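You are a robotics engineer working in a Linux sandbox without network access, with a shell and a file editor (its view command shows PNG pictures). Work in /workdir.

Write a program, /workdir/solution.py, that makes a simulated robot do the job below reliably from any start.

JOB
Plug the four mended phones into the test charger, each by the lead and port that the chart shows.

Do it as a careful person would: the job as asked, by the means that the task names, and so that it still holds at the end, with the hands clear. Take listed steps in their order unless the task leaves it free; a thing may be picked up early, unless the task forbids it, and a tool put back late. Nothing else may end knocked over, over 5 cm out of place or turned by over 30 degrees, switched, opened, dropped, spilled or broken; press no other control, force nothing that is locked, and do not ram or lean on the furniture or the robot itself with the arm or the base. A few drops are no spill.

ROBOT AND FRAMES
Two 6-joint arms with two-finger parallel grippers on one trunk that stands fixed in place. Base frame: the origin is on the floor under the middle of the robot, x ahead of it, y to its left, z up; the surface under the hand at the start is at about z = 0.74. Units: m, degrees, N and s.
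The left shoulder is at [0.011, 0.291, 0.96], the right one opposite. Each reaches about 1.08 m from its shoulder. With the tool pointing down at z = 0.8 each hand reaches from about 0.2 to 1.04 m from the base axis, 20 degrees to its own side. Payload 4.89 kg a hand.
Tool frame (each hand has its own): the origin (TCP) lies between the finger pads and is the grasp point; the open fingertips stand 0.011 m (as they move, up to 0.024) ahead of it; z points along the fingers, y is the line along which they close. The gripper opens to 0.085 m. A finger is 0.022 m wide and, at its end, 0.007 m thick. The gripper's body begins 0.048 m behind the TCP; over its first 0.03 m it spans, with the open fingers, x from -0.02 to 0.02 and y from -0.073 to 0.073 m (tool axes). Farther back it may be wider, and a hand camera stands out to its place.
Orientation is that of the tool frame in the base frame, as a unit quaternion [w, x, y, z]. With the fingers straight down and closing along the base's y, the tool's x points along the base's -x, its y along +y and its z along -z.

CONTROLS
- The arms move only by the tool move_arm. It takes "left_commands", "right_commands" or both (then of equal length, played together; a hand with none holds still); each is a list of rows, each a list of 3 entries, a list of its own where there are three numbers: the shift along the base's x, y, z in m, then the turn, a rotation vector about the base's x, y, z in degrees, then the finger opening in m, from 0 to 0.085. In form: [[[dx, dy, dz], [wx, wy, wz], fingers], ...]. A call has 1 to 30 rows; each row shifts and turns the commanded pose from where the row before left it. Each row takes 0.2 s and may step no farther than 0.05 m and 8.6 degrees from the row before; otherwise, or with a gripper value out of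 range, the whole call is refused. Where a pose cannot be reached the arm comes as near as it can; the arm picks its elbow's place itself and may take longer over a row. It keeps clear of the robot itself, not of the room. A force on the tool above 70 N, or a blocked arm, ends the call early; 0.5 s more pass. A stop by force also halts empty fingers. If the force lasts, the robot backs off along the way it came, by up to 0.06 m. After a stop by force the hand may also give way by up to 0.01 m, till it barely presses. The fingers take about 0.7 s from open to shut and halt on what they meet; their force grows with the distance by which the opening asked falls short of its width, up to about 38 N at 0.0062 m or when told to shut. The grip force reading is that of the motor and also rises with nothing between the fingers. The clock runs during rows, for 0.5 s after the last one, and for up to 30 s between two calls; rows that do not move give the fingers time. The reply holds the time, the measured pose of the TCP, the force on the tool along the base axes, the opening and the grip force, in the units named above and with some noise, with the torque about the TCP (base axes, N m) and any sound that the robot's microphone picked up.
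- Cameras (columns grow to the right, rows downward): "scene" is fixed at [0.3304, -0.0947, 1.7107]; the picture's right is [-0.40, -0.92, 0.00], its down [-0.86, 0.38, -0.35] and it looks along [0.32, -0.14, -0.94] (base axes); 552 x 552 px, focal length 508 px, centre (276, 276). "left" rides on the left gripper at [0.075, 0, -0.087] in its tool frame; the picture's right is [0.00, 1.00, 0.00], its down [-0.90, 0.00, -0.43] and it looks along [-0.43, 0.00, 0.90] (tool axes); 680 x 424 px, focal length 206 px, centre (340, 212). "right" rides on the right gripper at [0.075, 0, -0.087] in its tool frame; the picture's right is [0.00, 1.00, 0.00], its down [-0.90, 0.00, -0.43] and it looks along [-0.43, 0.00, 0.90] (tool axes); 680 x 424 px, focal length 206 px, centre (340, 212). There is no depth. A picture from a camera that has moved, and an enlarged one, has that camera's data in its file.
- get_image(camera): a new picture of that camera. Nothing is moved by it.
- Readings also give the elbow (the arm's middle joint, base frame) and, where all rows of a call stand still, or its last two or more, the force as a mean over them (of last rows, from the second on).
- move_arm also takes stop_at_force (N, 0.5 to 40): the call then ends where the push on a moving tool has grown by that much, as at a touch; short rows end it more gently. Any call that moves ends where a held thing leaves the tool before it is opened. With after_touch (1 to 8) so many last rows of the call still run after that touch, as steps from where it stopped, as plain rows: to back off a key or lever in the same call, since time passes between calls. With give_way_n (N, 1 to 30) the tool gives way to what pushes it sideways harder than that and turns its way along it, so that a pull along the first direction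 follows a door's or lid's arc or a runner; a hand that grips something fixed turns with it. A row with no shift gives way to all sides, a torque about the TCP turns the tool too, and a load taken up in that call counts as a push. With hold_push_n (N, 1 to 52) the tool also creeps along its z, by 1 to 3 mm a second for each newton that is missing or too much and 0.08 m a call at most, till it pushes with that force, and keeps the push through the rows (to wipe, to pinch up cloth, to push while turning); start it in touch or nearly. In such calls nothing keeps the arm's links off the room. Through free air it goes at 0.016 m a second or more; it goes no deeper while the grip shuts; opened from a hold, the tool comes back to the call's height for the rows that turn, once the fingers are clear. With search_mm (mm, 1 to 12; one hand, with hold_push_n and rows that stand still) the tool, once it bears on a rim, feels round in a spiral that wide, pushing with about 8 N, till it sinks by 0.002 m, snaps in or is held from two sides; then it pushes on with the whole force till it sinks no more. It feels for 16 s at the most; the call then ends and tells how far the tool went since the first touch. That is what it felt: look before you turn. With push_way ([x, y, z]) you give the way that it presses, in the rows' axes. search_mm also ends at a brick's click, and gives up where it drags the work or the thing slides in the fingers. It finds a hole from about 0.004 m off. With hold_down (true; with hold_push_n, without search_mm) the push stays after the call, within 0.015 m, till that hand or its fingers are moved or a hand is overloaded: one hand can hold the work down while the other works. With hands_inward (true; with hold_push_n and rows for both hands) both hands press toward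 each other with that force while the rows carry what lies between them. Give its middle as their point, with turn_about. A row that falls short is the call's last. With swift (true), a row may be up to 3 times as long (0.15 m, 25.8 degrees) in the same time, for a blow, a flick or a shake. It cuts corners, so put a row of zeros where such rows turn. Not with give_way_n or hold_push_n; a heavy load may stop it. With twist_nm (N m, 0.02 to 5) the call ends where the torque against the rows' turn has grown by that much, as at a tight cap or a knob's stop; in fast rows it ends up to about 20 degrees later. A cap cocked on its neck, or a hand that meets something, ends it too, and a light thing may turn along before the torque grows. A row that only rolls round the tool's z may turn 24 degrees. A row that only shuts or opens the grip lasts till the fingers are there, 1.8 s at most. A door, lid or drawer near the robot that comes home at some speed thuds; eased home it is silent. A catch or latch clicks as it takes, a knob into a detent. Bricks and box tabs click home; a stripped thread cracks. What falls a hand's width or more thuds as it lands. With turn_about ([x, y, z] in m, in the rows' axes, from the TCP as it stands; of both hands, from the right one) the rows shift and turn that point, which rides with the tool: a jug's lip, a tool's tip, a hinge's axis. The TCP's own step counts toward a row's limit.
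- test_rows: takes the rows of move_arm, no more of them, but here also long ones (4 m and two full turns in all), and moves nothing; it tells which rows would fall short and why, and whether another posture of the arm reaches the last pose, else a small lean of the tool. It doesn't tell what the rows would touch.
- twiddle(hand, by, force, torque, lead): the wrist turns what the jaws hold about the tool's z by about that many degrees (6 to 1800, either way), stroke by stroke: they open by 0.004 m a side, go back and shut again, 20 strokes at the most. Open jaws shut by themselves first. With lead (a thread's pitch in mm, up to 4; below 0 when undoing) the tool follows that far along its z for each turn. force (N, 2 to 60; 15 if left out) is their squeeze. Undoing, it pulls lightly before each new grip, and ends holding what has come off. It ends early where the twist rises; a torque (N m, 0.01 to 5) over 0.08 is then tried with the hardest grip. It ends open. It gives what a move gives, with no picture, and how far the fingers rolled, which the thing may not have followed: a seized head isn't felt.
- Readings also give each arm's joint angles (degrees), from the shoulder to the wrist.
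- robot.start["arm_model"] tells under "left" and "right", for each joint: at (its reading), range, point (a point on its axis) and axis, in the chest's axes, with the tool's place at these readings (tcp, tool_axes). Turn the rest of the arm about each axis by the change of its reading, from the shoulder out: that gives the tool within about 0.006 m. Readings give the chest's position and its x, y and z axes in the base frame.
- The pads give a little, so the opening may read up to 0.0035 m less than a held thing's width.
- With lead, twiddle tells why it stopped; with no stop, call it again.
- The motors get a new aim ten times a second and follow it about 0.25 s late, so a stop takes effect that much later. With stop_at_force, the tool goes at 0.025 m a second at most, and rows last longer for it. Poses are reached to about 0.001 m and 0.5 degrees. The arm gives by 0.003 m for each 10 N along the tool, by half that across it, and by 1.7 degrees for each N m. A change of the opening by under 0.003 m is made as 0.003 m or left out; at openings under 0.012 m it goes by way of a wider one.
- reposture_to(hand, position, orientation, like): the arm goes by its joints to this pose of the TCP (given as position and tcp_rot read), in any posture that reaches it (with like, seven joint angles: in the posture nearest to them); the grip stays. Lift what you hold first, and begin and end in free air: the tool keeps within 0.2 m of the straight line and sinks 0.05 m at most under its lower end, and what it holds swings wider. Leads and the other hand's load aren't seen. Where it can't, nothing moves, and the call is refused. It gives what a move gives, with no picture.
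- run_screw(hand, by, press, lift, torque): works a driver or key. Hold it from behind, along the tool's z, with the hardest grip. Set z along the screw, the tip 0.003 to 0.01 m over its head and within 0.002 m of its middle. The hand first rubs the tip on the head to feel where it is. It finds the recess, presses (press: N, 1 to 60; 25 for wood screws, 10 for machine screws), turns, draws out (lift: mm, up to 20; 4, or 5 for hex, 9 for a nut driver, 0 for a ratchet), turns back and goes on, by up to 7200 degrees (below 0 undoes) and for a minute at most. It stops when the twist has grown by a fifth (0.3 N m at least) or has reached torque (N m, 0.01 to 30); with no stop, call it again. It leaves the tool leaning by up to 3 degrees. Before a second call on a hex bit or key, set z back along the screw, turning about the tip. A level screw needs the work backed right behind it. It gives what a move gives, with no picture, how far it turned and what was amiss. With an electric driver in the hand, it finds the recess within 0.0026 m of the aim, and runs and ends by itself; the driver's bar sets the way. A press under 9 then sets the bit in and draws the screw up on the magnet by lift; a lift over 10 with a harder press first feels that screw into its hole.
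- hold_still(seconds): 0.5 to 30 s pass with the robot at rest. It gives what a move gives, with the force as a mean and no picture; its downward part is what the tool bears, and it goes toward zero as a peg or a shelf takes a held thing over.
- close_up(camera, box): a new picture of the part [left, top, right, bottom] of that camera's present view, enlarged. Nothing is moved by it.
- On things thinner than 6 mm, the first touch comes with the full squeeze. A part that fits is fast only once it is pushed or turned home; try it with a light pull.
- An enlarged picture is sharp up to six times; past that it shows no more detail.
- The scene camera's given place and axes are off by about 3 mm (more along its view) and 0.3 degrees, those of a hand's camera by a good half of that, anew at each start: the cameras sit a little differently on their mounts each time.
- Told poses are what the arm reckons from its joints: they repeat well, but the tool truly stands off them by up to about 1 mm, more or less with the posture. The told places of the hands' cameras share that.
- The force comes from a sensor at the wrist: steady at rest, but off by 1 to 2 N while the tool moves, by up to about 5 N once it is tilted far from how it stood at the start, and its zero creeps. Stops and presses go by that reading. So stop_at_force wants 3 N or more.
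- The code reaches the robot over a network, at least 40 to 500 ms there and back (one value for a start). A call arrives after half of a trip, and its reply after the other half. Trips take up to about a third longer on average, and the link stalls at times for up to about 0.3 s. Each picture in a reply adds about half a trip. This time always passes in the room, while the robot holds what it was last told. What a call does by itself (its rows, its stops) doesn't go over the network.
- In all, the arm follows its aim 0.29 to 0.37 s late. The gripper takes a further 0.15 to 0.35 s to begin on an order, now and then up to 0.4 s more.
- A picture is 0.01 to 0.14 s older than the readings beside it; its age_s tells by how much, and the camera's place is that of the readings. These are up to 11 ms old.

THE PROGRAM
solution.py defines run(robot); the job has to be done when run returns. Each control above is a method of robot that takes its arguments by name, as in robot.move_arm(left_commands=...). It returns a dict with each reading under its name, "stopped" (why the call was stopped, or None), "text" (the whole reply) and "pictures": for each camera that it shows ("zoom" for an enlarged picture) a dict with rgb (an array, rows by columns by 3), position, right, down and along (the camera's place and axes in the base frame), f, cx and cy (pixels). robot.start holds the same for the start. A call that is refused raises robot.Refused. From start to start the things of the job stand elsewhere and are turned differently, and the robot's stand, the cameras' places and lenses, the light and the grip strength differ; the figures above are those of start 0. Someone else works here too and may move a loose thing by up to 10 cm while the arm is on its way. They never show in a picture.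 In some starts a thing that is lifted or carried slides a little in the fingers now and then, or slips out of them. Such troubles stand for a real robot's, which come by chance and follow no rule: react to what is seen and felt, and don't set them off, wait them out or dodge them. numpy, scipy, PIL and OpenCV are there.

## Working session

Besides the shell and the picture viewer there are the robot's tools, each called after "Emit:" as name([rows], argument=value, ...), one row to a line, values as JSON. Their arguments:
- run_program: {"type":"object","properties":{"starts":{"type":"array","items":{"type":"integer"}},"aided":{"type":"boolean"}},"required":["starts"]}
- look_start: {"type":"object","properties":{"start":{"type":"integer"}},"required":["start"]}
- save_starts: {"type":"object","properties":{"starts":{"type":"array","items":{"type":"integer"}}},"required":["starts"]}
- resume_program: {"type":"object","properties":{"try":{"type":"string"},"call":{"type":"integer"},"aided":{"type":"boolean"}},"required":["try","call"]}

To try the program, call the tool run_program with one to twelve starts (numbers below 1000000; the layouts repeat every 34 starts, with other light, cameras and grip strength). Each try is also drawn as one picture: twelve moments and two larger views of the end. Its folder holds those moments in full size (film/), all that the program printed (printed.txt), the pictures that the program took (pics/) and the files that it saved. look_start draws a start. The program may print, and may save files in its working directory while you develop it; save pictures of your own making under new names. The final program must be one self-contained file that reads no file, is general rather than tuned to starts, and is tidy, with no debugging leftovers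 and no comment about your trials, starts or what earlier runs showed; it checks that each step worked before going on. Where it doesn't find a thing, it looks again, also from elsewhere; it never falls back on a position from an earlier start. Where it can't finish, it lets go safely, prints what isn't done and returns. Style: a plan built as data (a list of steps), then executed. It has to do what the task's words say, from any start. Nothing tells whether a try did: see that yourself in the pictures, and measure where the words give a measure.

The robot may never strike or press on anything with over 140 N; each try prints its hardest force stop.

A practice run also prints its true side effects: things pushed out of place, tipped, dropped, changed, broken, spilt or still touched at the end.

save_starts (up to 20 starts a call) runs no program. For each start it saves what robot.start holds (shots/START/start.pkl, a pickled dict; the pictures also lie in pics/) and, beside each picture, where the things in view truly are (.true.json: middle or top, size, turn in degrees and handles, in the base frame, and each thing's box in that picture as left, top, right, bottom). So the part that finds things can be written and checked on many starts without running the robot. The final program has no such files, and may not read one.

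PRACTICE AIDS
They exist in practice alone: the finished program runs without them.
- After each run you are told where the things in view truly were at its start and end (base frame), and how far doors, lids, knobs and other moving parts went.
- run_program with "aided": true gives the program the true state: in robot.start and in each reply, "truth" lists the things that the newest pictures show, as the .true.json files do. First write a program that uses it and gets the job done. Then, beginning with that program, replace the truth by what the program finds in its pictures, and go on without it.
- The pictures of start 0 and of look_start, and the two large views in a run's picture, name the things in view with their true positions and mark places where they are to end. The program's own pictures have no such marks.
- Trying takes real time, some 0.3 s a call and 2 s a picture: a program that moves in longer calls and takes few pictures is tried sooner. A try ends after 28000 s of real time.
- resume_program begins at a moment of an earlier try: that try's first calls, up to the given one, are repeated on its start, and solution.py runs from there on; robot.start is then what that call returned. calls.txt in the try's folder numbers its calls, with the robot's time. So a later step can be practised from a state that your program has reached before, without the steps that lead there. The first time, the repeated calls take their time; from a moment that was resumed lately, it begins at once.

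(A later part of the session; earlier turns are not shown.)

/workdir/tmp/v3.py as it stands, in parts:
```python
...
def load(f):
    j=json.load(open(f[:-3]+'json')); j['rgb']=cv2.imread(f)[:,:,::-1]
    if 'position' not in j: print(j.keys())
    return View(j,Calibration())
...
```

View /workdir/runs/035_start102/film.png

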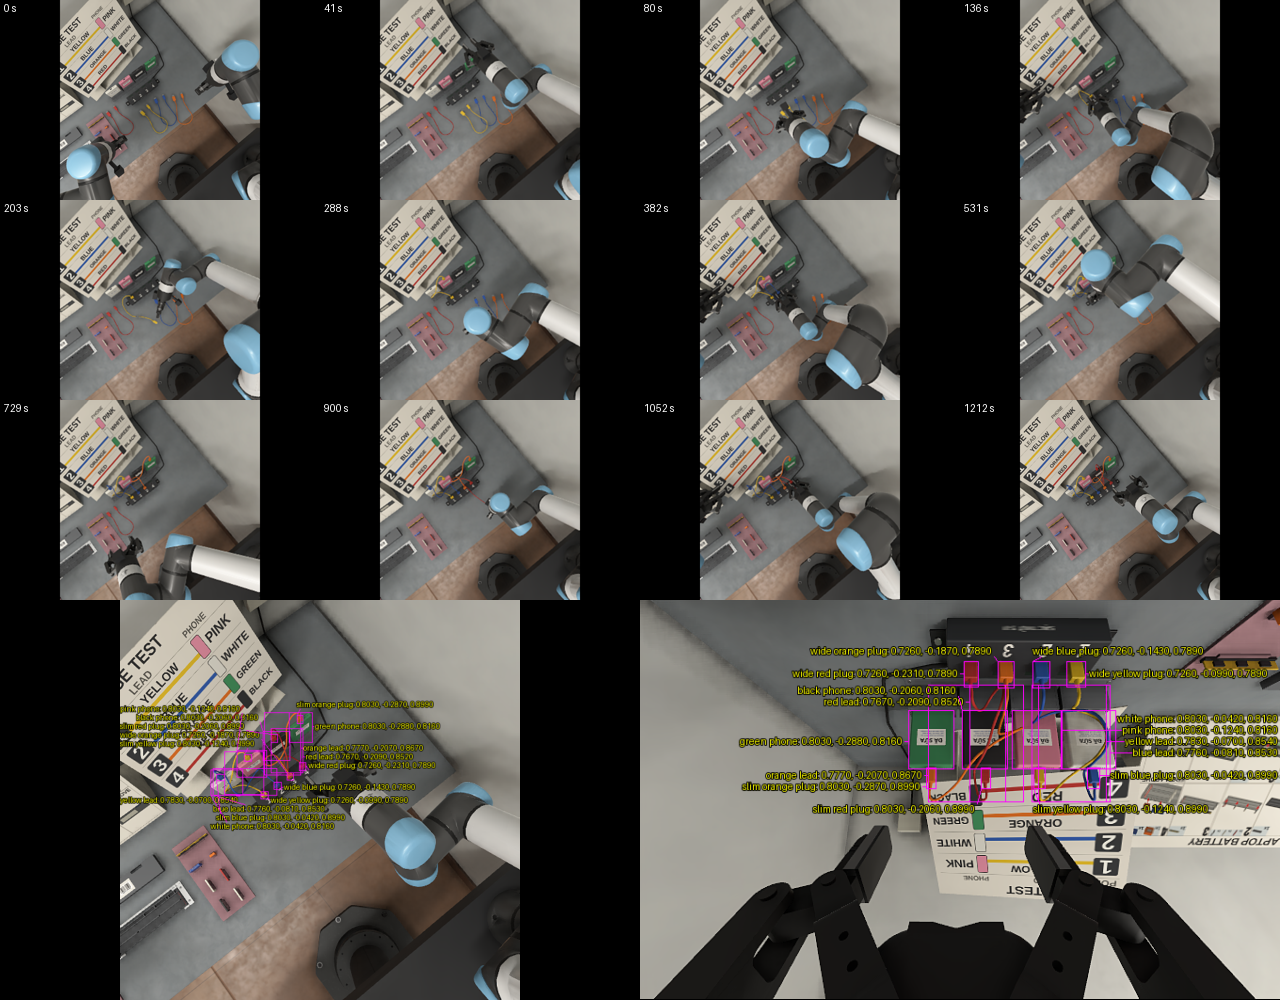

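Emit:
run_program(starts=[125,126,127,128,129,130,131,132,134,135,143,144])

```text
start 125: the program ran to its end; ended at 1009 s after 451 calls; force stops 0; side effects: none; picture: runs/036_start125/film.png
truly, at the start (base frame, m): yellow lead middle [0.61, -0.077, 0.742]; wide yellow plug middle [0.712, -0.075, 0.744], turned -103.0 degrees; slim yellow plug middle [0.701, -0.124, 0.744], turned -103.0 degrees; blue lead middle [0.651, -0.202, 0.742]; wide blue plug middle [0.75, -0.176, 0.744], turned -90.0 degrees; slim blue plug middle [0.75, -0.226, 0.744], turned -90.0 degrees; orange lead middle [0.549, -0.317, 0.74]; wide orange plug middle [0.648, -0.296, 0.744], turned -93.0 degrees; slim orange plug middle [0.645, -0.346, 0.744], turned -93.0 degrees; red lead middle [0.671, -0.001, 0.742]; wide red plug middle [0.762, 0.045, 0.744], turned -78.0 degrees; slim red plug middle [0.773, -0.004, 0.744], turned -78.0 degrees; bridge contact middle [0.656, 0.121, 0.755], turned -90.0 degrees; minus contact middle [0.656, 0.169, 0.755], turned -90.0 degrees; plus contact middle [0.722, 0.121, 0.755], turned -90.0 degrees; bridge contact middle [0.722, 0.169, 0.755], turned -90.0 degrees
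truly, at the end (base frame, m): yellow lead middle [0.881, -0.074, 0.856]; wide yellow plug middle [0.826, -0.099, 0.789], turned 90.0 degrees; slim yellow plug middle [0.903, -0.124, 0.899], turned 90.0 degrees; blue lead middle [0.866, -0.09, 0.854]; wide blue plug middle [0.826, -0.143, 0.788], turned 90.0 degrees; slim blue plug middle [0.903, -0.042, 0.899], turned 90.0 degrees; orange lead middle [0.885, -0.199, 0.862]; wide orange plug middle [0.826, -0.187, 0.789], turned 90.0 degrees; slim orange plug middle [0.903, -0.286, 0.899], turned 93.0 degrees; red lead middle [0.879, -0.192, 0.854]; wide red plug middle [0.826, -0.231, 0.788], turned 90.0 degrees; slim red plug middle [0.903, -0.205, 0.899], turned 88.0 degrees; black phone middle [0.903, -0.206, 0.816], turned -90.0 degrees; green phone middle [0.903, -0.288, 0.816], turned -90.0 degrees; pink phone middle [0.903, -0.124, 0.816], turned -90.0 degrees; white phone middle [0.903, -0.042, 0.816], turned -90.0 degrees

start 126: the program ran to its end; ended at 2062 s after 841 calls; force stops 0; side effects: none; picture: runs/036_start126/film.png
truly, at the start (base frame, m): yellow lead middle [0.521, -0.124, 0.743]; wide yellow plug middle [0.619, -0.096, 0.744], turned -89.0 degrees; slim yellow plug middle [0.62, -0.146, 0.745], turned -88.0 degrees; blue lead middle [0.564, -0.17, 0.743]; wide blue plug middle [0.66, -0.205, 0.744], turned -125.0 degrees; slim blue plug middle [0.631, -0.246, 0.744], turned -124.0 degrees; orange lead middle [0.664, -0.454, 0.742]; wide orange plug middle [0.737, -0.383, 0.744], turned -60.0 degrees; slim orange plug middle [0.762, -0.426, 0.744], turned -60.0 degrees; red lead middle [0.559, 0.01, 0.742]; wide red plug middle [0.66, 0.019, 0.744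], turned -100.0 degrees; slim red plug middle [0.651, -0.031, 0.744], turned -100.0 degrees; bridge contact middle [0.556, 0.121, 0.755], turned -90.0 degrees; plus contact middle [0.622, 0.121, 0.755], turned -90.0 degrees; green phone middle [0.803, -0.288, 0.816], turned -90.0 degrees; minus contact middle [0.556, 0.169, 0.755], turned -90.0 degrees
truly, at the end (base frame, m): yellow lead middle [0.593, -0.128, 0.766]; wide yellow plug middle [0.595, -0.121, 0.745], turned -24.0 degrees; slim yellow plug middle [0.511, -0.11, 0.746], turned -153.0 degrees; blue lead middle [0.783, -0.063, 0.846]; wide blue plug middle [0.726, -0.143, 0.789], turned 90.0 degrees; slim blue plug middle [0.803, -0.042, 0.899], turned 91.0 degrees; orange lead middle [0.779, -0.257, 0.857]; wide orange plug middle [0.726, -0.187, 0.789], turned 89.0 degrees; slim orange plug middle [0.803, -0.288, 0.899], turned -91.0 degrees; red lead middle [0.766, -0.2, 0.85]; wide red plug middle [0.726, -0.231, 0.788], turned 90.0 degrees; slim red plug middle [0.803, -0.206, 0.899], turned 91.0 degrees; black phone middle [0.803, -0.206, 0.816], turned -90.0 degrees; pink phone middle [0.803, -0.124, 0.816], turned -90.0 degrees; green phone middle [0.803, -0.288, 0.816], turned -90.0 degrees; white phone middle [0.803, -0.042, 0.816], turned -90.0 degrees
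Mishap: the plug sits askew in the fingers.
Mishap: the lead slipped out of the fingers.
Mishap: the fingers did not get the lead.
Mishap: the lead cannot be taken as it lies.
Mishap: the lead cannot be taken as it lies.
Not done: the yellow lead into port 1.
Not done: the yellow lead into the pink phone.

start 127: the program ran to its end; ended at 976 s after 453 calls; force stops 0; side effects: none; picture: runs/036_start127/film.png
truly, at the start (base frame, m): yellow lead middle [0.547, -0.133, 0.742]; wide yellow plug middle [0.658, -0.088, 0.744], turned -73.0 degrees; slim yellow plug middle [0.632, -0.16, 0.744], turned -86.0 degrees; blue lead middle [0.581, -0.224, 0.742]; wide blue plug middle [0.664, -0.182, 0.744], turned -83.0 degrees; slim blue plug middle [0.691, -0.23, 0.744], turned -80.0 degrees; orange lead middle [0.624, -0.344, 0.742]; wide orange plug middle [0.723, -0.323, 0.744], turned -93.0 degrees; slim orange plug middle [0.72, -0.373, 0.744], turned -93.0 degrees; red lead middle [0.547, 0.01, 0.742]; wide red plug middle [0.643, 0.043, 0.744], turned -85.0 degrees; slim red plug middle [0.647, -0.007, 0.744], turned -85.0 degrees; plus contact middle [0.672, 0.121, 0.755], turned -90.0 degrees; bridge contact middle [0.672, 0.169, 0.755], turned -90.0 degrees; bridge contact middle [0.606, 0.121, 0.755], turned -90.0 degrees; minus contact middle [0.606, 0.169, 0.755], turned -90.0 degrees
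truly, at the end (base frame, m): yellow lead middle [0.834, -0.067, 0.859]; wide yellow plug middle [0.776, -0.099, 0.789], turned 91.0 degrees; slim yellow plug middle [0.853, -0.124, 0.899], turned 91.0 degrees; blue lead middle [0.832, -0.06, 0.848]; wide blue plug middle [0.776, -0.143, 0.788], turned 91.0 degrees; slim blue plug middle [0.853, -0.042, 0.899], turned -90.0 degrees; orange lead middle [0.857, -0.241, 0.852]; wide orange plug middle [0.776, -0.187, 0.789], turned 90.0 degrees; slim orange plug middle [0.853, -0.288, 0.899], turned 91.0 degrees; red lead middle [0.821, -0.212, 0.849]; wide red plug middle [0.776, -0.231, 0.789], turned 90.0 degrees; slim red plug middle [0.853, -0.206, 0.899], turned 90.0 degrees; black phone middle [0.853, -0.206, 0.816], turned -90.0 degrees; green phone middle [0.853, -0.288, 0.816], turned -90.0 degrees; pink phone middle [0.853, -0.124, 0.816], turned -90.0 degrees; white phone middle [0.853, -0.042, 0.816], turned -90.0 degrees

start 128: the program ran to its end; ended at 1924 s after 851 calls; force stops 0; side effects: none; picture: runs/036_start128/film.png
truly, at the start (base frame, m): yellow lead middle [0.614, -0.175, 0.743]; wide yellow plug middle [0.713, -0.188, 0.744], turned -111.0 degrees; slim yellow plug middle [0.696, -0.238, 0.744], turned -112.0 degrees; blue lead middle [0.659, -0.242, 0.742]; wide blue plug middle [0.761, -0.241, 0.744], turned -105.0 degrees; slim blue plug middle [0.749, -0.29, 0.744], turned -104.0 degrees; orange lead middle [0.603, -0.402, 0.742]; wide orange plug middle [0.702, -0.427, 0.744], turned -119.0 degrees; slim orange plug middle [0.678, -0.471, 0.744], turned -119.0 degrees; red lead middle [0.573, -0.062, 0.742]; wide red plug middle [0.674, -0.076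, 0.744], turned -112.0 degrees; slim red plug middle [0.655, -0.122, 0.744], turned -112.0 degrees; bridge contact middle [0.656, 0.021, 0.755], turned -90.0 degrees; minus contact middle [0.656, 0.069, 0.755], turned -90.0 degrees; green phone middle [0.903, -0.388, 0.816], turned -90.0 degrees; plus contact middle [0.722, 0.021, 0.755], turned -90.0 degrees
truly, at the end (base frame, m): yellow lead middle [0.885, -0.174, 0.853]; wide yellow plug middle [0.826, -0.199, 0.789], turned 90.0 degrees; slim yellow plug middle [0.903, -0.224, 0.899], turned 90.0 degrees; blue lead middle [0.877, -0.181, 0.854]; wide blue plug middle [0.826, -0.243, 0.788], turned 90.0 degrees; slim blue plug middle [0.903, -0.142, 0.899], turned 90.0 degrees; orange lead middle [0.877, -0.308, 0.863]; wide orange plug middle [0.826, -0.287, 0.789], turned 89.0 degrees; slim orange plug middle [0.903, -0.387, 0.899], turned 90.0 degrees; red lead middle [0.853, -0.336, 0.846]; wide red plug middle [0.826, -0.331, 0.789], turned -88.0 degrees; slim red plug middle [0.903, -0.306, 0.899], turned 92.0 degrees; black phone middle [0.903, -0.306, 0.816], turned -90.0 degrees; green phone middle [0.903, -0.388, 0.816], turned -90.0 degrees; pink phone middle [0.903, -0.224, 0.816], turned -90.0 degrees; white phone middle [0.903, -0.142, 0.816], turned -90.0 degrees
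Mishap: the fingers did not get the plug by its sides.
Mishap: the plug sits askew in the fingers.

start 129: the program ran to its end; ended at 915 s after 368 calls; force stops 0; side effects: none; picture: runs/036_start129/film.png
truly, at the start (base frame, m): yellow lead middle [0.676, -0.171, 0.743]; wide yellow plug middle [0.755, -0.106, 0.744], turned -63.0 degrees; slim yellow plug middle [0.774, -0.148, 0.744], turned -65.0 degrees; blue lead middle [0.649, -0.259, 0.744]; wide blue plug middle [0.736, -0.221, 0.744], turned -86.0 degrees; slim blue plug middle [0.753, -0.257, 0.744], turned -73.0 degrees; orange lead middle [0.601, -0.41, 0.742]; wide orange plug middle [0.68, -0.345, 0.744], turned -65.0 degrees; slim orange plug middle [0.701, -0.391, 0.744], turned -65.0 degrees; red lead middle [0.692, 0.037, 0.742]; wide red plug middle [0.794, 0.019, 0.744], turned -117.0 degrees; slim red plug middle [0.771, -0.025, 0.744], turned -117.0 degrees; bridge contact middle [0.656, 0.121, 0.755], turned -90.0 degrees; plus contact middle [0.722, 0.121, 0.755], turned -90.0 degrees; minus contact middle [0.656, 0.169, 0.755], turned -90.0 degrees; bridge contact middle [0.722, 0.169, 0.755], turned -90.0 degrees
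truly, at the end (base frame, m): yellow lead middle [0.879, -0.129, 0.86]; wide yellow plug middle [0.826, -0.099, 0.789], turned 90.0 degrees; slim yellow plug middle [0.903, -0.124, 0.899], turned 90.0 degrees; blue lead middle [0.875, -0.097, 0.867]; wide blue plug middle [0.826, -0.143, 0.789], turned -90.0 degrees; slim blue plug middle [0.903, -0.042, 0.899], turned -90.0 degrees; orange lead middle [0.906, -0.245, 0.85]; wide orange plug middle [0.826, -0.187, 0.789], turned 90.0 degrees; slim orange plug middle [0.903, -0.288, 0.899], turned 90.0 degrees; red lead middle [0.863, -0.201, 0.848]; wide red plug middle [0.826, -0.231, 0.789], turned 90.0 degrees; slim red plug middle [0.903, -0.206, 0.899], turned 91.0 degrees; black phone middle [0.903, -0.206, 0.816], turned -90.0 degrees; green phone middle [0.903, -0.288, 0.816], turned -90.0 degrees; pink phone middle [0.903, -0.124, 0.816], turned -90.0 degrees; white phone middle [0.903, -0.042, 0.816], turned -90.0 degrees

start 130: the program ran to its end; ended at 1033 s after 428 calls; force stops 0; side effects: none; picture: runs/036_start130/film.png
truly, at the start (base frame, m): yellow lead middle [0.561, -0.186, 0.742]; wide yellow plug middle [0.661, -0.208, 0.744], turned -117.0 degrees; slim yellow plug middle [0.638, -0.252, 0.744], turned -117.0 degrees; blue lead middle [0.541, -0.374, 0.742]; wide blue plug middle [0.629, -0.324, 0.744], turned -75.0 degrees; slim blue plug middle [0.642, -0.372, 0.744], turned -75.0 degrees; orange lead middle [0.614, -0.42, 0.744]; wide orange plug middle [0.717, -0.426, 0.744], turned -111.0 degrees; slim orange plug middle [0.7, -0.473, 0.744], turned -111.0 degrees; red lead middle [0.671, -0.049, 0.742]; wide red plug middle [0.778, -0.049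, 0.744], turned -120.0 degrees; slim red plug middle [0.752, -0.092, 0.744], turned -120.0 degrees; bridge contact middle [0.556, 0.021, 0.755], turned -90.0 degrees; minus contact middle [0.556, 0.069, 0.755], turned -90.0 degrees; plus contact middle [0.622, 0.021, 0.755], turned -90.0 degrees; bridge contact middle [0.622, 0.069, 0.755], turned -90.0 degrees
truly, at the end (base frame, m): yellow lead middle [0.783, -0.175, 0.856]; wide yellow plug middle [0.726, -0.199, 0.789], turned 90.0 degrees; slim yellow plug middle [0.803, -0.224, 0.899], turned 88.0 degrees; blue lead middle [0.765, -0.22, 0.878]; wide blue plug middle [0.726, -0.243, 0.788], turned 90.0 degrees; slim blue plug middle [0.803, -0.142, 0.899], turned 90.0 degrees; orange lead middle [0.776, -0.302, 0.879]; wide orange plug middle [0.726, -0.287, 0.789], turned 90.0 degrees; slim orange plug middle [0.803, -0.388, 0.899], turned 91.0 degrees; red lead middle [0.763, -0.284, 0.863]; wide red plug middle [0.726, -0.331, 0.788], turned 90.0 degrees; slim red plug middle [0.803, -0.306, 0.899], turned 90.0 degrees; black phone middle [0.803, -0.306, 0.816], turned -90.0 degrees; green phone middle [0.803, -0.388, 0.816], turned -90.0 degrees; pink phone middle [0.803, -0.224, 0.816], turned -90.0 degrees; white phone middle [0.803, -0.142, 0.816], turned -90.0 degrees

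start 131: the program ran to its end; ended at 2130 s after 790 calls; force stops 0; side effects: none; picture: runs/036_start131/film.png
truly, at the start (base frame, m): yellow lead middle [0.659, -0.211, 0.742]; wide yellow plug middle [0.732, -0.14, 0.744], turned -60.0 degrees; slim yellow plug middle [0.756, -0.184, 0.744], turned -60.0 degrees; blue lead middle [0.636, -0.317, 0.743]; wide blue plug middle [0.728, -0.279, 0.744], turned -82.0 degrees; slim blue plug middle [0.74, -0.328, 0.744], turned -85.0 degrees; orange lead middle [0.608, -0.358, 0.743]; wide orange plug middle [0.704, -0.39, 0.744], turned -122.0 degrees; slim orange plug middle [0.677, -0.432, 0.744], turned -123.0 degrees; red lead middle [0.659, -0.1, 0.742]; wide red plug middle [0.742, -0.041, 0.744], turned -69.0 degrees; slim red plug middle [0.76, -0.088, 0.744], turned -69.0 degrees; minus contact middle [0.656, 0.119, 0.755], turned -90.0 degrees; bridge contact middle [0.656, 0.071, 0.755], turned -90.0 degrees; bridge contact middle [0.722, 0.119, 0.755], turned -90.0 degrees; plus contact middle [0.722, 0.071, 0.755], turned -90.0 degrees
truly, at the end (base frame, m): yellow lead middle [0.874, -0.177, 0.854]; wide yellow plug middle [0.826, -0.149, 0.789], turned -90.0 degrees; slim yellow plug middle [0.905, -0.174, 0.899], turned -90.0 degrees; blue lead middle [0.864, -0.146, 0.837]; wide blue plug middle [0.826, -0.193, 0.789], turned 90.0 degrees; slim blue plug middle [0.903, -0.092, 0.899], turned 89.0 degrees; orange lead middle [0.897, -0.248, 0.886]; wide orange plug middle [0.826, -0.237, 0.788], turned -90.0 degrees; slim orange plug middle [0.903, -0.338, 0.899], turned -91.0 degrees; red lead middle [0.874, -0.29, 0.854]; wide red plug middle [0.826,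 -0.281, 0.789], turned 89.0 degrees; slim red plug middle [0.903, -0.256, 0.899], turned 88.0 degrees; black phone middle [0.903, -0.256, 0.816], turned -90.0 degrees; green phone middle [0.903, -0.338, 0.816], turned -90.0 degrees; pink phone middle [0.904, -0.174, 0.816], turned -90.0 degrees; white phone middle [0.903, -0.092, 0.816], turned -90.0 degrees
Mishap: the plug does not go in.
Mishap: the fingers did not get the plug by its sides.

start 132: the program ran to its end; ended at 931 s after 409 calls; force stops 0; side effects: none; picture: runs/036_start132/film.png
truly, at the start (base frame, m): yellow lead middle [0.589, -0.153, 0.743]; wide yellow plug middle [0.69, -0.141, 0.744], turned -98.0 degrees; slim yellow plug middle [0.683, -0.19, 0.744], turned -98.0 degrees; blue lead middle [0.618, -0.251, 0.742]; wide blue plug middle [0.713, -0.288, 0.744], turned -126.0 degrees; slim blue plug middle [0.683, -0.329, 0.744], turned -126.0 degrees; orange lead middle [0.612, -0.489, 0.742]; wide orange plug middle [0.688, -0.421, 0.744], turned -63.0 degrees; slim orange plug middle [0.711, -0.466, 0.744], turned -63.0 degrees; red lead middle [0.547, -0.112, 0.743]; wide red plug middle [0.631, -0.053, 0.744], turned -70.0 degrees; slim red plug middle [0.646, -0.098, 0.745], turned -69.0 degrees; bridge contact middle [0.606, 0.071, 0.755], turned -90.0 degrees; minus contact middle [0.606, 0.119, 0.755], turned -90.0 degrees; plus contact middle [0.672, 0.071, 0.755], turned -90.0 degrees; bridge contact middle [0.672, 0.119, 0.755], turned -90.0 degrees
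truly, at the end (base frame, m): yellow lead middle [0.831, -0.116, 0.865]; wide yellow plug middle [0.776, -0.149, 0.788], turned 90.0 degrees; slim yellow plug middle [0.853, -0.174, 0.899], turned 88.0 degrees; blue lead middle [0.833, -0.111, 0.847]; wide blue plug middle [0.776, -0.193, 0.788], turned 89.0 degrees; slim blue plug middle [0.853, -0.092, 0.899], turned 90.0 degrees; orange lead middle [0.855, -0.293, 0.85]; wide orange plug middle [0.776, -0.237, 0.788], turned 89.0 degrees; slim orange plug middle [0.853, -0.338, 0.899], turned 91.0 degrees; red lead middle [0.823, -0.292, 0.857]; wide red plug middle [0.776, -0.281, 0.789], turned 90.0 degrees; slim red plug middle [0.853, -0.256, 0.899], turned 89.0 degrees; black phone middle [0.853, -0.256, 0.816], turned -90.0 degrees; green phone middle [0.853, -0.338, 0.816], turned -90.0 degrees; pink phone middle [0.853, -0.174, 0.816], turned -90.0 degrees; white phone middle [0.853, -0.092, 0.816], turned -90.0 degrees

start 134: the program ran to its end; ended at 1021 s after 416 calls; force stops 0; side effects: none; picture: runs/036_start134/film.png
truly, at the start (base frame, m): yellow lead middle [0.624, -0.078, 0.744]; wide yellow plug middle [0.719, -0.094, 0.744], turned -121.0 degrees; slim yellow plug middle [0.695, -0.166, 0.744], turned -130.0 degrees; blue lead middle [0.657, -0.152, 0.742]; wide blue plug middle [0.753, -0.132, 0.744], turned -100.0 degrees; slim blue plug middle [0.758, -0.189, 0.744], turned -95.0 degrees; orange lead middle [0.689, -0.358, 0.742]; wide orange plug middle [0.787, -0.331, 0.744], turned -89.0 degrees; slim orange plug middle [0.788, -0.381, 0.744], turned -89.0 degrees; red lead middle [0.595, -0.018, 0.743]; wide red plug middle [0.692, 0.017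, 0.744], turned -85.0 degrees; slim red plug middle [0.694, -0.032, 0.745], turned -84.0 degrees; bridge contact middle [0.656, 0.121, 0.755], turned -90.0 degrees; minus contact middle [0.656, 0.169, 0.755], turned -90.0 degrees; plus contact middle [0.722, 0.121, 0.755], turned -90.0 degrees; bridge contact middle [0.722, 0.169, 0.755], turned -90.0 degrees
truly, at the end (base frame, m): yellow lead middle [0.885, -0.075, 0.854]; wide yellow plug middle [0.826, -0.099, 0.789], turned 89.0 degrees; slim yellow plug middle [0.903, -0.124, 0.899], turned 91.0 degrees; blue lead middle [0.878, -0.067, 0.85]; wide blue plug middle [0.826, -0.143, 0.789], turned 90.0 degrees; slim blue plug middle [0.903, -0.042, 0.899], turned 90.0 degrees; orange lead middle [0.871, -0.241, 0.863]; wide orange plug middle [0.826, -0.187, 0.788], turned 89.0 degrees; slim orange plug middle [0.904, -0.288, 0.899], turned 90.0 degrees; red lead middle [0.876, -0.262, 0.87]; wide red plug middle [0.826, -0.231, 0.788], turned -91.0 degrees; slim red plug middle [0.903, -0.206, 0.899], turned -90.0 degrees; black phone middle [0.903, -0.206, 0.816], turned -90.0 degrees; green phone middle [0.903, -0.288, 0.816], turned -90.0 degrees; pink phone middle [0.903, -0.124, 0.816], turned -90.0 degrees; white phone middle [0.903, -0.042, 0.816], turned -90.0 degrees

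start 135: the program ran to its end; ended at 2349 s after 939 calls; force stops 0; side effects: none; picture: runs/036_start135/film.png
truly, at the start (base frame, m): yellow lead middle [0.617, -0.143, 0.743]; wide yellow plug middle [0.704, -0.079, 0.744], turned -68.0 degrees; slim yellow plug middle [0.711, -0.132, 0.744], turned -65.0 degrees; blue lead middle [0.638, -0.227, 0.744]; wide blue plug middle [0.735, -0.203, 0.744], turned -87.0 degrees; slim blue plug middle [0.737, -0.252, 0.744], turned -94.0 degrees; orange lead middle [0.699, -0.38, 0.742]; wide orange plug middle [0.8, -0.367, 0.744], turned -97.0 degrees; slim orange plug middle [0.794, -0.417, 0.744], turned -97.0 degrees; red lead middle [0.705, 0.027, 0.742]; wide red plug middle [0.806, 0.037, 0.744], turned -99.0 degrees; slim red plug middle [0.799, -0.013, 0.744], turned -99.0 degrees; bridge contact middle [0.656, 0.121, 0.755], turned -90.0 degrees; minus contact middle [0.656, 0.169, 0.755], turned -90.0 degrees; plus contact middle [0.722, 0.121, 0.755], turned -90.0 degrees; bridge contact middle [0.722, 0.169, 0.755], turned -90.0 degrees
truly, at the end (base frame, m): yellow lead middle [0.87, -0.105, 0.85]; wide yellow plug middle [0.826, -0.099, 0.789], turned -90.0 degrees; slim yellow plug middle [0.903, -0.124, 0.899], turned 90.0 degrees; blue lead middle [0.875, -0.101, 0.872]; wide blue plug middle [0.826, -0.143, 0.789], turned -89.0 degrees; slim blue plug middle [0.903, -0.042, 0.899], turned -91.0 degrees; orange lead middle [0.882, -0.196, 0.868]; wide orange plug middle [0.826, -0.187, 0.789], turned 91.0 degrees; slim orange plug middle [0.903, -0.288, 0.899], turned 89.0 degrees; red lead middle [0.881, -0.191, 0.852]; wide red plug middle [0.826, -0.231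, 0.789], turned 90.0 degrees; slim red plug middle [0.904, -0.206, 0.899], turned 90.0 degrees; black phone middle [0.903, -0.206, 0.816], turned -90.0 degrees; green phone middle [0.903, -0.288, 0.816], turned -90.0 degrees; pink phone middle [0.903, -0.124, 0.816], turned -90.0 degrees; white phone middle [0.903, -0.042, 0.816], turned -90.0 degrees
Mishap: the plug does not go in.
Mishap: the fingers did not get the plug by its sides.
Mishap: the fingers came down on something.
Mishap: the fingers came down on something.
Mishap: the fingers came down on something.

start 143: the program ran to its end; ended at 984 s after 389 calls; force stops 0; side effects: none; picture: runs/036_start143/film.png
truly, at the start (base frame, m): yellow lead middle [0.629, -0.163, 0.743]; wide yellow plug middle [0.709, -0.101, 0.744], turned -67.0 degrees; slim yellow plug middle [0.729, -0.147, 0.744], turned -67.0 degrees; blue lead middle [0.635, -0.209, 0.743]; wide blue plug middle [0.745, -0.218, 0.744], turned -103.0 degrees; slim blue plug middle [0.714, -0.258, 0.744], turned -107.0 degrees; orange lead middle [0.615, -0.38, 0.742]; wide orange plug middle [0.705, -0.334, 0.744], turned -77.0 degrees; slim orange plug middle [0.716, -0.383, 0.744], turned -77.0 degrees; red lead middle [0.691, 0.0, 0.742]; wide red plug middle [0.797, 0.0, 0.744], turned -117.0 degrees; slim red plug middle [0.774, -0.044, 0.744], turned -117.0 degrees; minus contact middle [0.656, 0.119, 0.755], turned -90.0 degrees; bridge contact middle [0.656, 0.071, 0.755], turned -90.0 degrees; bridge contact middle [0.722, 0.119, 0.755], turned -90.0 degrees; plus contact middle [0.722, 0.071, 0.755], turned -90.0 degrees
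truly, at the end (base frame, m): yellow lead middle [0.886, -0.134, 0.852]; wide yellow plug middle [0.826, -0.148, 0.789], turned 90.0 degrees; slim yellow plug middle [0.903, -0.174, 0.899], turned 90.0 degrees; blue lead middle [0.863, -0.141, 0.85]; wide blue plug middle [0.826, -0.193, 0.789], turned 90.0 degrees; slim blue plug middle [0.903, -0.092, 0.899], turned 90.0 degrees; orange lead middle [0.878, -0.291, 0.85]; wide orange plug middle [0.826, -0.236, 0.789], turned 90.0 degrees; slim orange plug middle [0.903, -0.338, 0.899], turned 88.0 degrees; red lead middle [0.877, -0.259, 0.856]; wide red plug middle [0.826, -0.281, 0.789], turned 90.0 degrees; slim red plug middle [0.903, -0.256, 0.899], turned -90.0 degrees; black phone middle [0.903, -0.256, 0.816], turned -90.0 degrees; green phone middle [0.903, -0.338, 0.816], turned -90.0 degrees; pink phone middle [0.903, -0.174, 0.816], turned -90.0 degrees; white phone middle [0.903, -0.092, 0.816], turned -90.0 degrees

start 144: the program ran to its end; ended at 925 s after 372 calls; force stops 0; side effects: none; picture: runs/036_start144/film.png
truly, at the start (base frame, m): yellow lead middle [0.666, -0.162, 0.742]; wide yellow plug middle [0.741, -0.094, 0.744], turned -63.0 degrees; slim yellow plug middle [0.765, -0.138, 0.744], turned -62.0 degrees; blue lead middle [0.649, -0.197, 0.744]; wide blue plug middle [0.75, -0.202, 0.745], turned -107.0 degrees; slim blue plug middle [0.736, -0.249, 0.744], turned -105.0 degrees; orange lead middle [0.654, -0.362, 0.742]; wide orange plug middle [0.756, -0.363, 0.744], turned -105.0 degrees; slim orange plug middle [0.743, -0.412, 0.744], turned -105.0 degrees; red lead middle [0.708, 0.004, 0.742]; wide red plug middle [0.806, 0.033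, 0.744], turned -88.0 degrees; slim red plug middle [0.808, -0.017, 0.744], turned -88.0 degrees; bridge contact middle [0.656, 0.121, 0.755], turned -90.0 degrees; minus contact middle [0.656, 0.169, 0.755], turned -90.0 degrees; plus contact middle [0.722, 0.121, 0.755], turned -90.0 degrees; bridge contact middle [0.722, 0.169, 0.755], turned -90.0 degrees
truly, at the end (base frame, m): yellow lead middle [0.88, -0.137, 0.861]; wide yellow plug middle [0.826, -0.099, 0.788], turned 89.0 degrees; slim yellow plug middle [0.903, -0.124, 0.899], turned 90.0 degrees; blue lead middle [0.883, -0.062, 0.847]; wide blue plug middle [0.826, -0.143, 0.789], turned 90.0 degrees; slim blue plug middle [0.903, -0.042, 0.899], turned 90.0 degrees; orange lead middle [0.87, -0.206, 0.868]; wide orange plug middle [0.826, -0.187, 0.788], turned 90.0 degrees; slim orange plug middle [0.903, -0.288, 0.899], turned 88.0 degrees; red lead middle [0.878, -0.182, 0.851]; wide red plug middle [0.826, -0.231, 0.788], turned 90.0 degrees; slim red plug middle [0.903, -0.206, 0.899], turned 90.0 degrees; black phone middle [0.903, -0.206, 0.816], turned -90.0 degrees; green phone middle [0.903, -0.288, 0.816], turned -90.0 degrees; pink phone middle [0.903, -0.124, 0.816], turned -90.0 degrees; white phone middle [0.903, -0.042, 0.816], turned -90.0 degrees
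```

View /workdir/runs/036_start126/film.png

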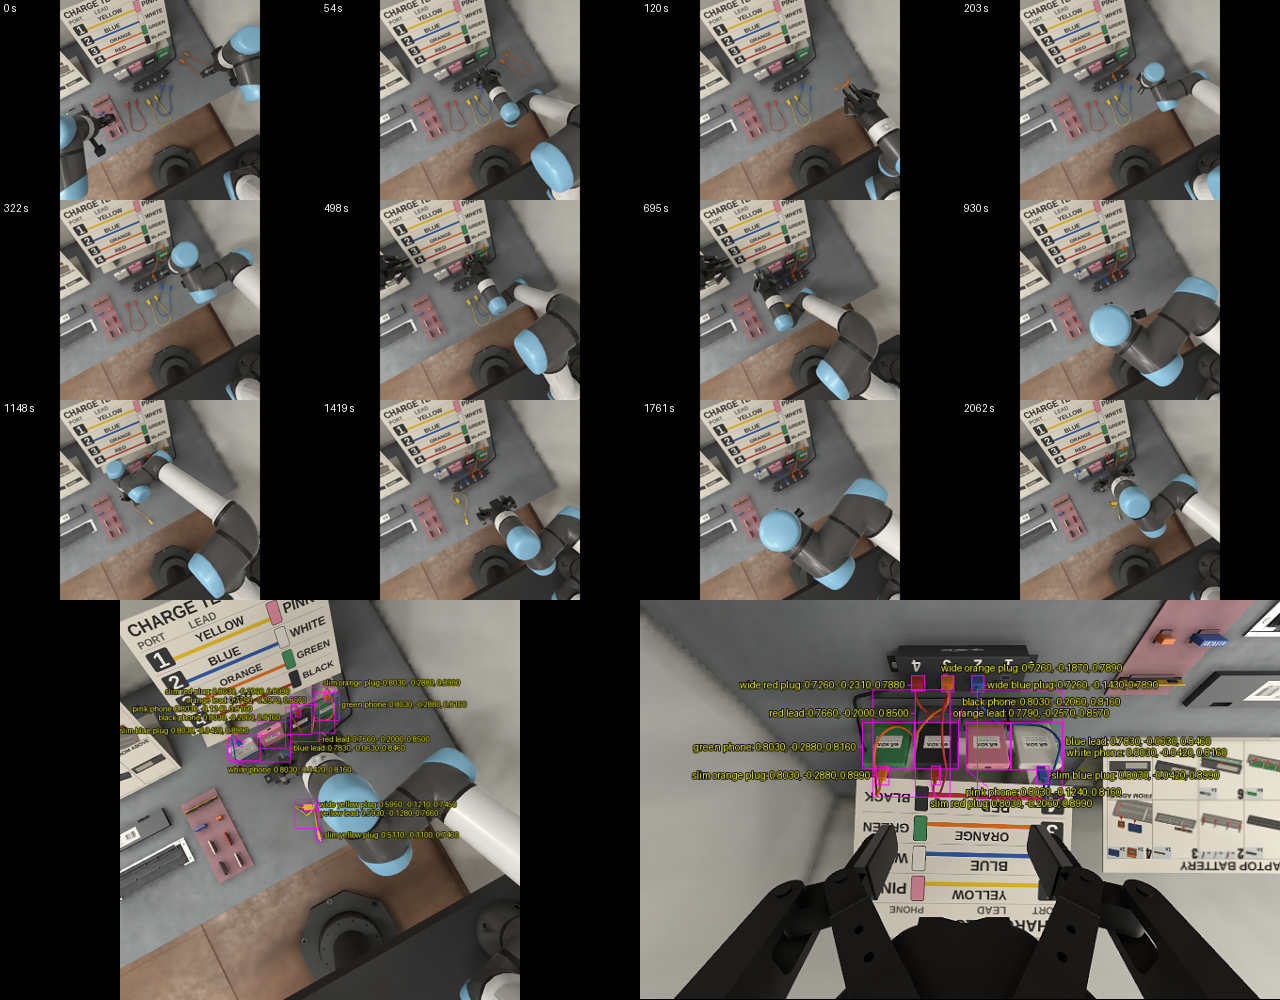

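```bash
cd /workdir; ls runs/036_start126/pics | wc -l; ls runs/036_start126/pics | head -8; ls runs/036_start126/pics | tail -6; cat tmp/m.py; grep -c . runs/036_start126/calls.txt; f=$(ls runs/036_start126/pics/*.json | tail -1); cat $f | head -40
```

```text
528
000_left.json
000_left.png
000_right.json
000_right.png
000_scene.json
000_scene.png
004_right.json
004_right.png
903_zoom.json
903_zoom.png
905_zoom.json
905_zoom.png
907_zoom.json
907_zoom.png
import sys,cv2,numpy as np
n=int(sys.argv[1]); ims=[]
for f in sys.argv[2:]:
    im=cv2.resize(cv2.imread(f),(1500//n,int(1500/n*424/680)),interpolation=cv2.INTER_AREA); cv2.putText(im,f.split('/')[-1],(4,16),0,0.55,(0,255,255),1); ims.append(im)
while len(ims)%n: ims.append(ims[0]*0)
cv2.imwrite('tmp/g.png',np.vstack([np.hstack(ims[i:i+n]) for i in range(0,len(ims),n)]))
841
{"position": [0.5661, -0.1646, 1.0802], "right": [0.0019, 1.0, -0.0096], "down": [0.5049, 0.0072, 0.8632], "along": [0.8632, -0.0065, -0.5049], "f": 536.0, "cx": 338.7, "cy": 403.2, "age_s": 0.125}
```

```bash
cd /workdir && cat > tmp/ov.py <<'E'
import sys,glob,json,cv2,numpy as np
d=sys.argv[1]; lo=int(sys.argv[2]); hi=int(sys.argv[3]) if len(sys.argv)>3 else 9999
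ims=[]
for f in sorted(glob.glob(f'/workdir/runs/{d}/pics/*_zoom.json'),key=lambda f:int(f.split('/')[-1].split('_')[0])):
    j=json.load(open(f)); n=int(f.split('/')[-1].split('_')[0])
    if abs(j['position'][2]-1.16)<0.006 and lo<=n<=hi:
        im=cv2.imread(f[:-4]+'png')[::-1,::-1]; h,w=im.shape[:2]; im=im[int(h*.08):int(h*.88),int(w*.2):int(w*.8)]
        im=cv2.resize(im,(375,312),interpolation=cv2.INTER_AREA); cv2.putText(im,str(n),(4,16),0,0.55,(0,255,255),1); ims.append(im)
print(len(ims))
while len(ims)%4: ims.append(ims[0]*0)
cv2.imwrite('/workdir/tmp/g.png',np.vstack([np.hstack(ims[i:i+4]) for i in range(0,len(ims),4)]))
E
python3 tmp/ov.py 036_start126 290
```

```text
15
```

View /workdir/tmp/g.png

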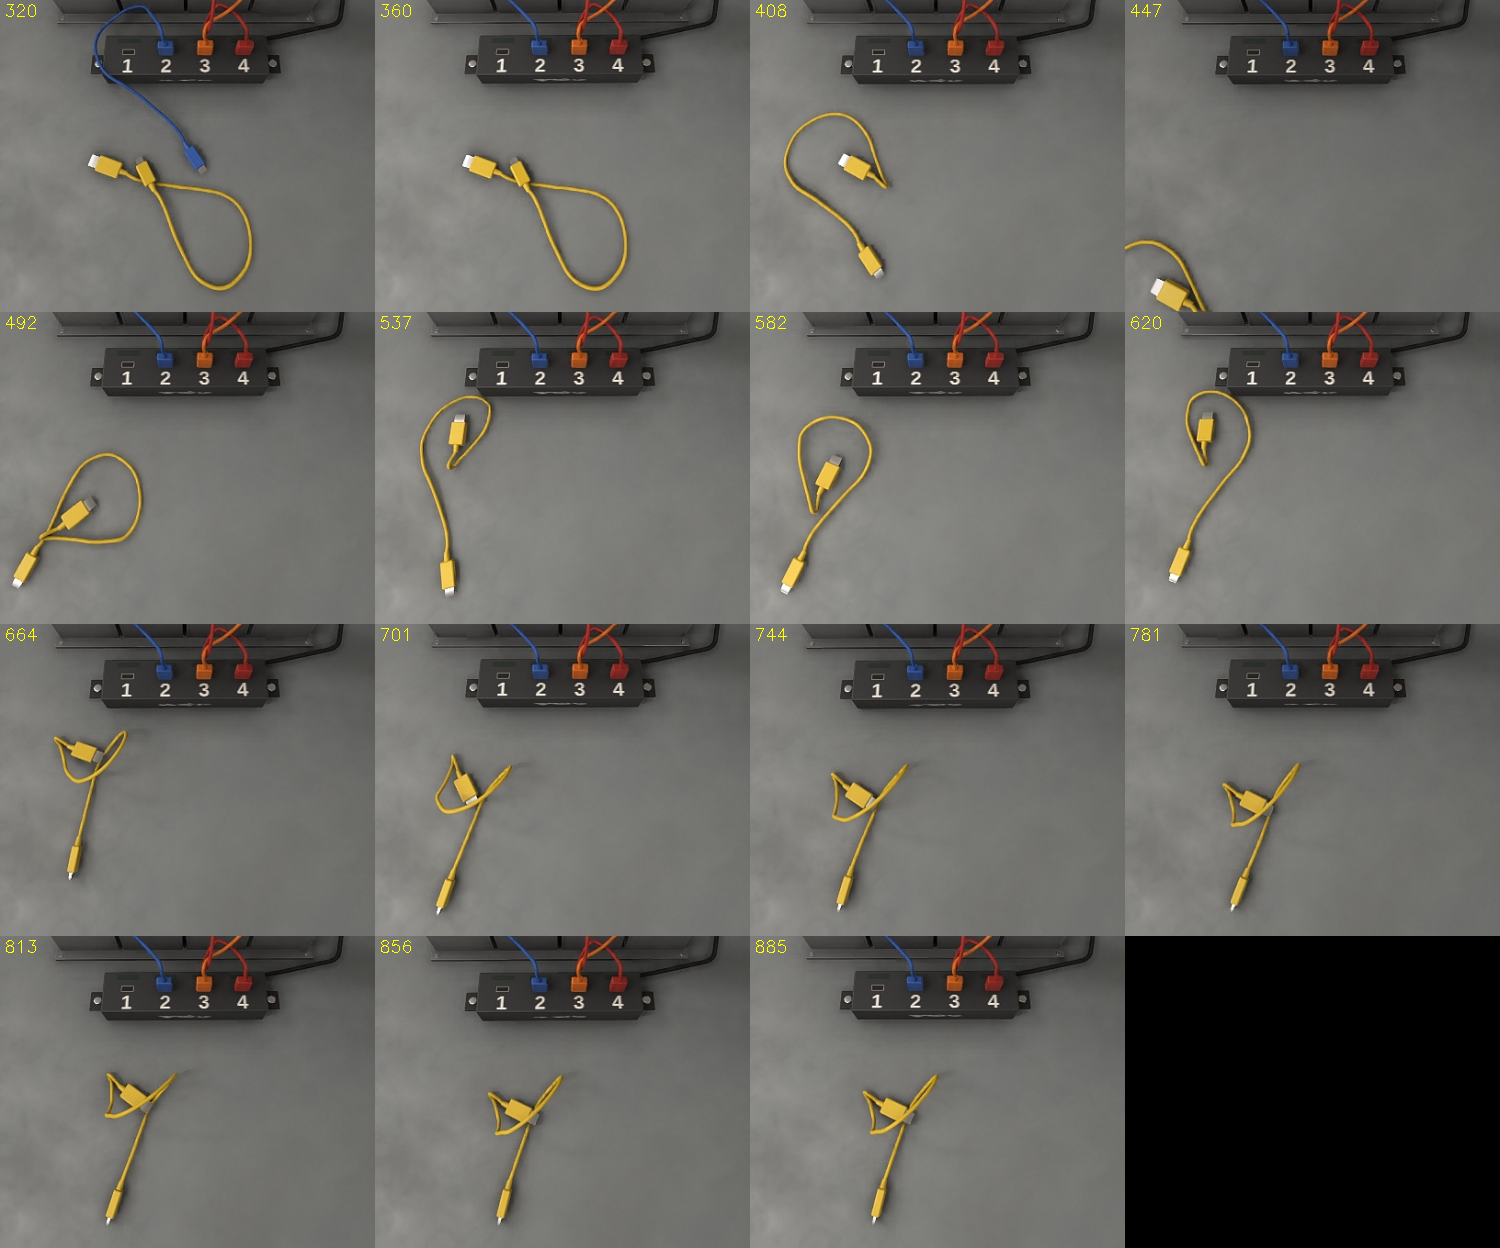

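```bash
cd /workdir && ls runs/036_start126/pics/*.png | sed 's/.*\///' | awk -F_ '$1>=360 && $1<=470' | tr '\n' ' '; python3 tmp/m.py 4 $(ls runs/036_start126/pics/*.png | awk -F/ '{split($NF,a,"_"); if (a[1]>=366 && a[1]<=455) print}' | head -24)
```

```text
360_zoom.png 362_zoom.png 364_zoom.png 366_zoom.png 370_zoom.png 383_zoom.png 384_zoom.png 400_zoom.png 402_zoom.png 404_zoom.png 406_zoom.png 408_zoom.png 410_zoom.png 412_zoom.png 414_zoom.png 416_zoom.png 418_zoom.png 420_zoom.png 439_zoom.png 441_zoom.png 443_zoom.png 445_zoom.png 447_zoom.png 449_zoom.png 451_zoom.png 453_zoom.png 455_zoom.png 457_zoom.png 459_zoom.png 461_zoom.png 463_zoom.png 466_zoom.png 
```

View /workdir/tmp/g.png

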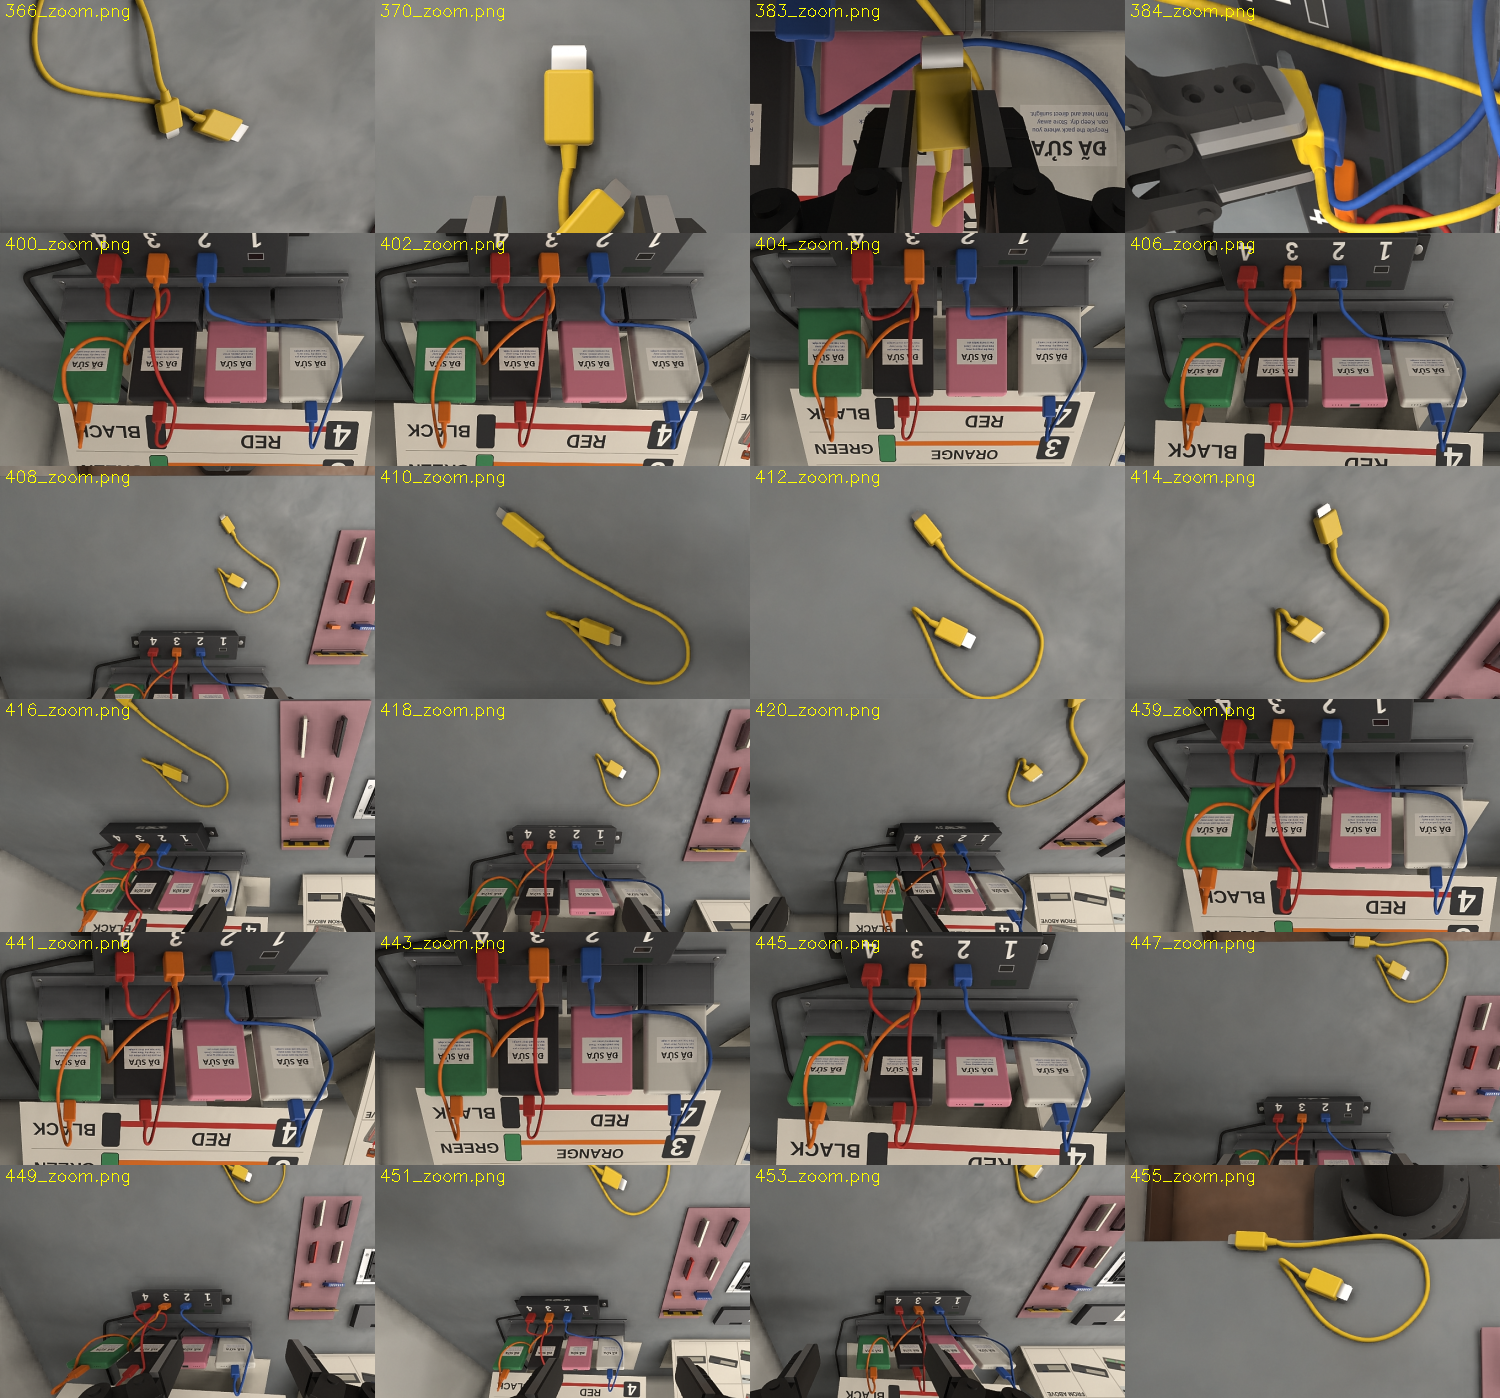

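```bash
cd /workdir && sed -i 's/(375,312)/(250,208)/; s/%4/%6/; s/i+4/i+6/; s/len(ims),4)/len(ims),6)/' tmp/ov.py && python3 tmp/ov.py 036_start135 0 && cp tmp/g.png tmp/g135.png && python3 tmp/ov.py 036_start131 0 && cp tmp/g.png tmp/g131.png && python3 tmp/ov.py 036_start128 0 && cp tmp/g.png tmp/g128.png
```

```text
23
18
22
```

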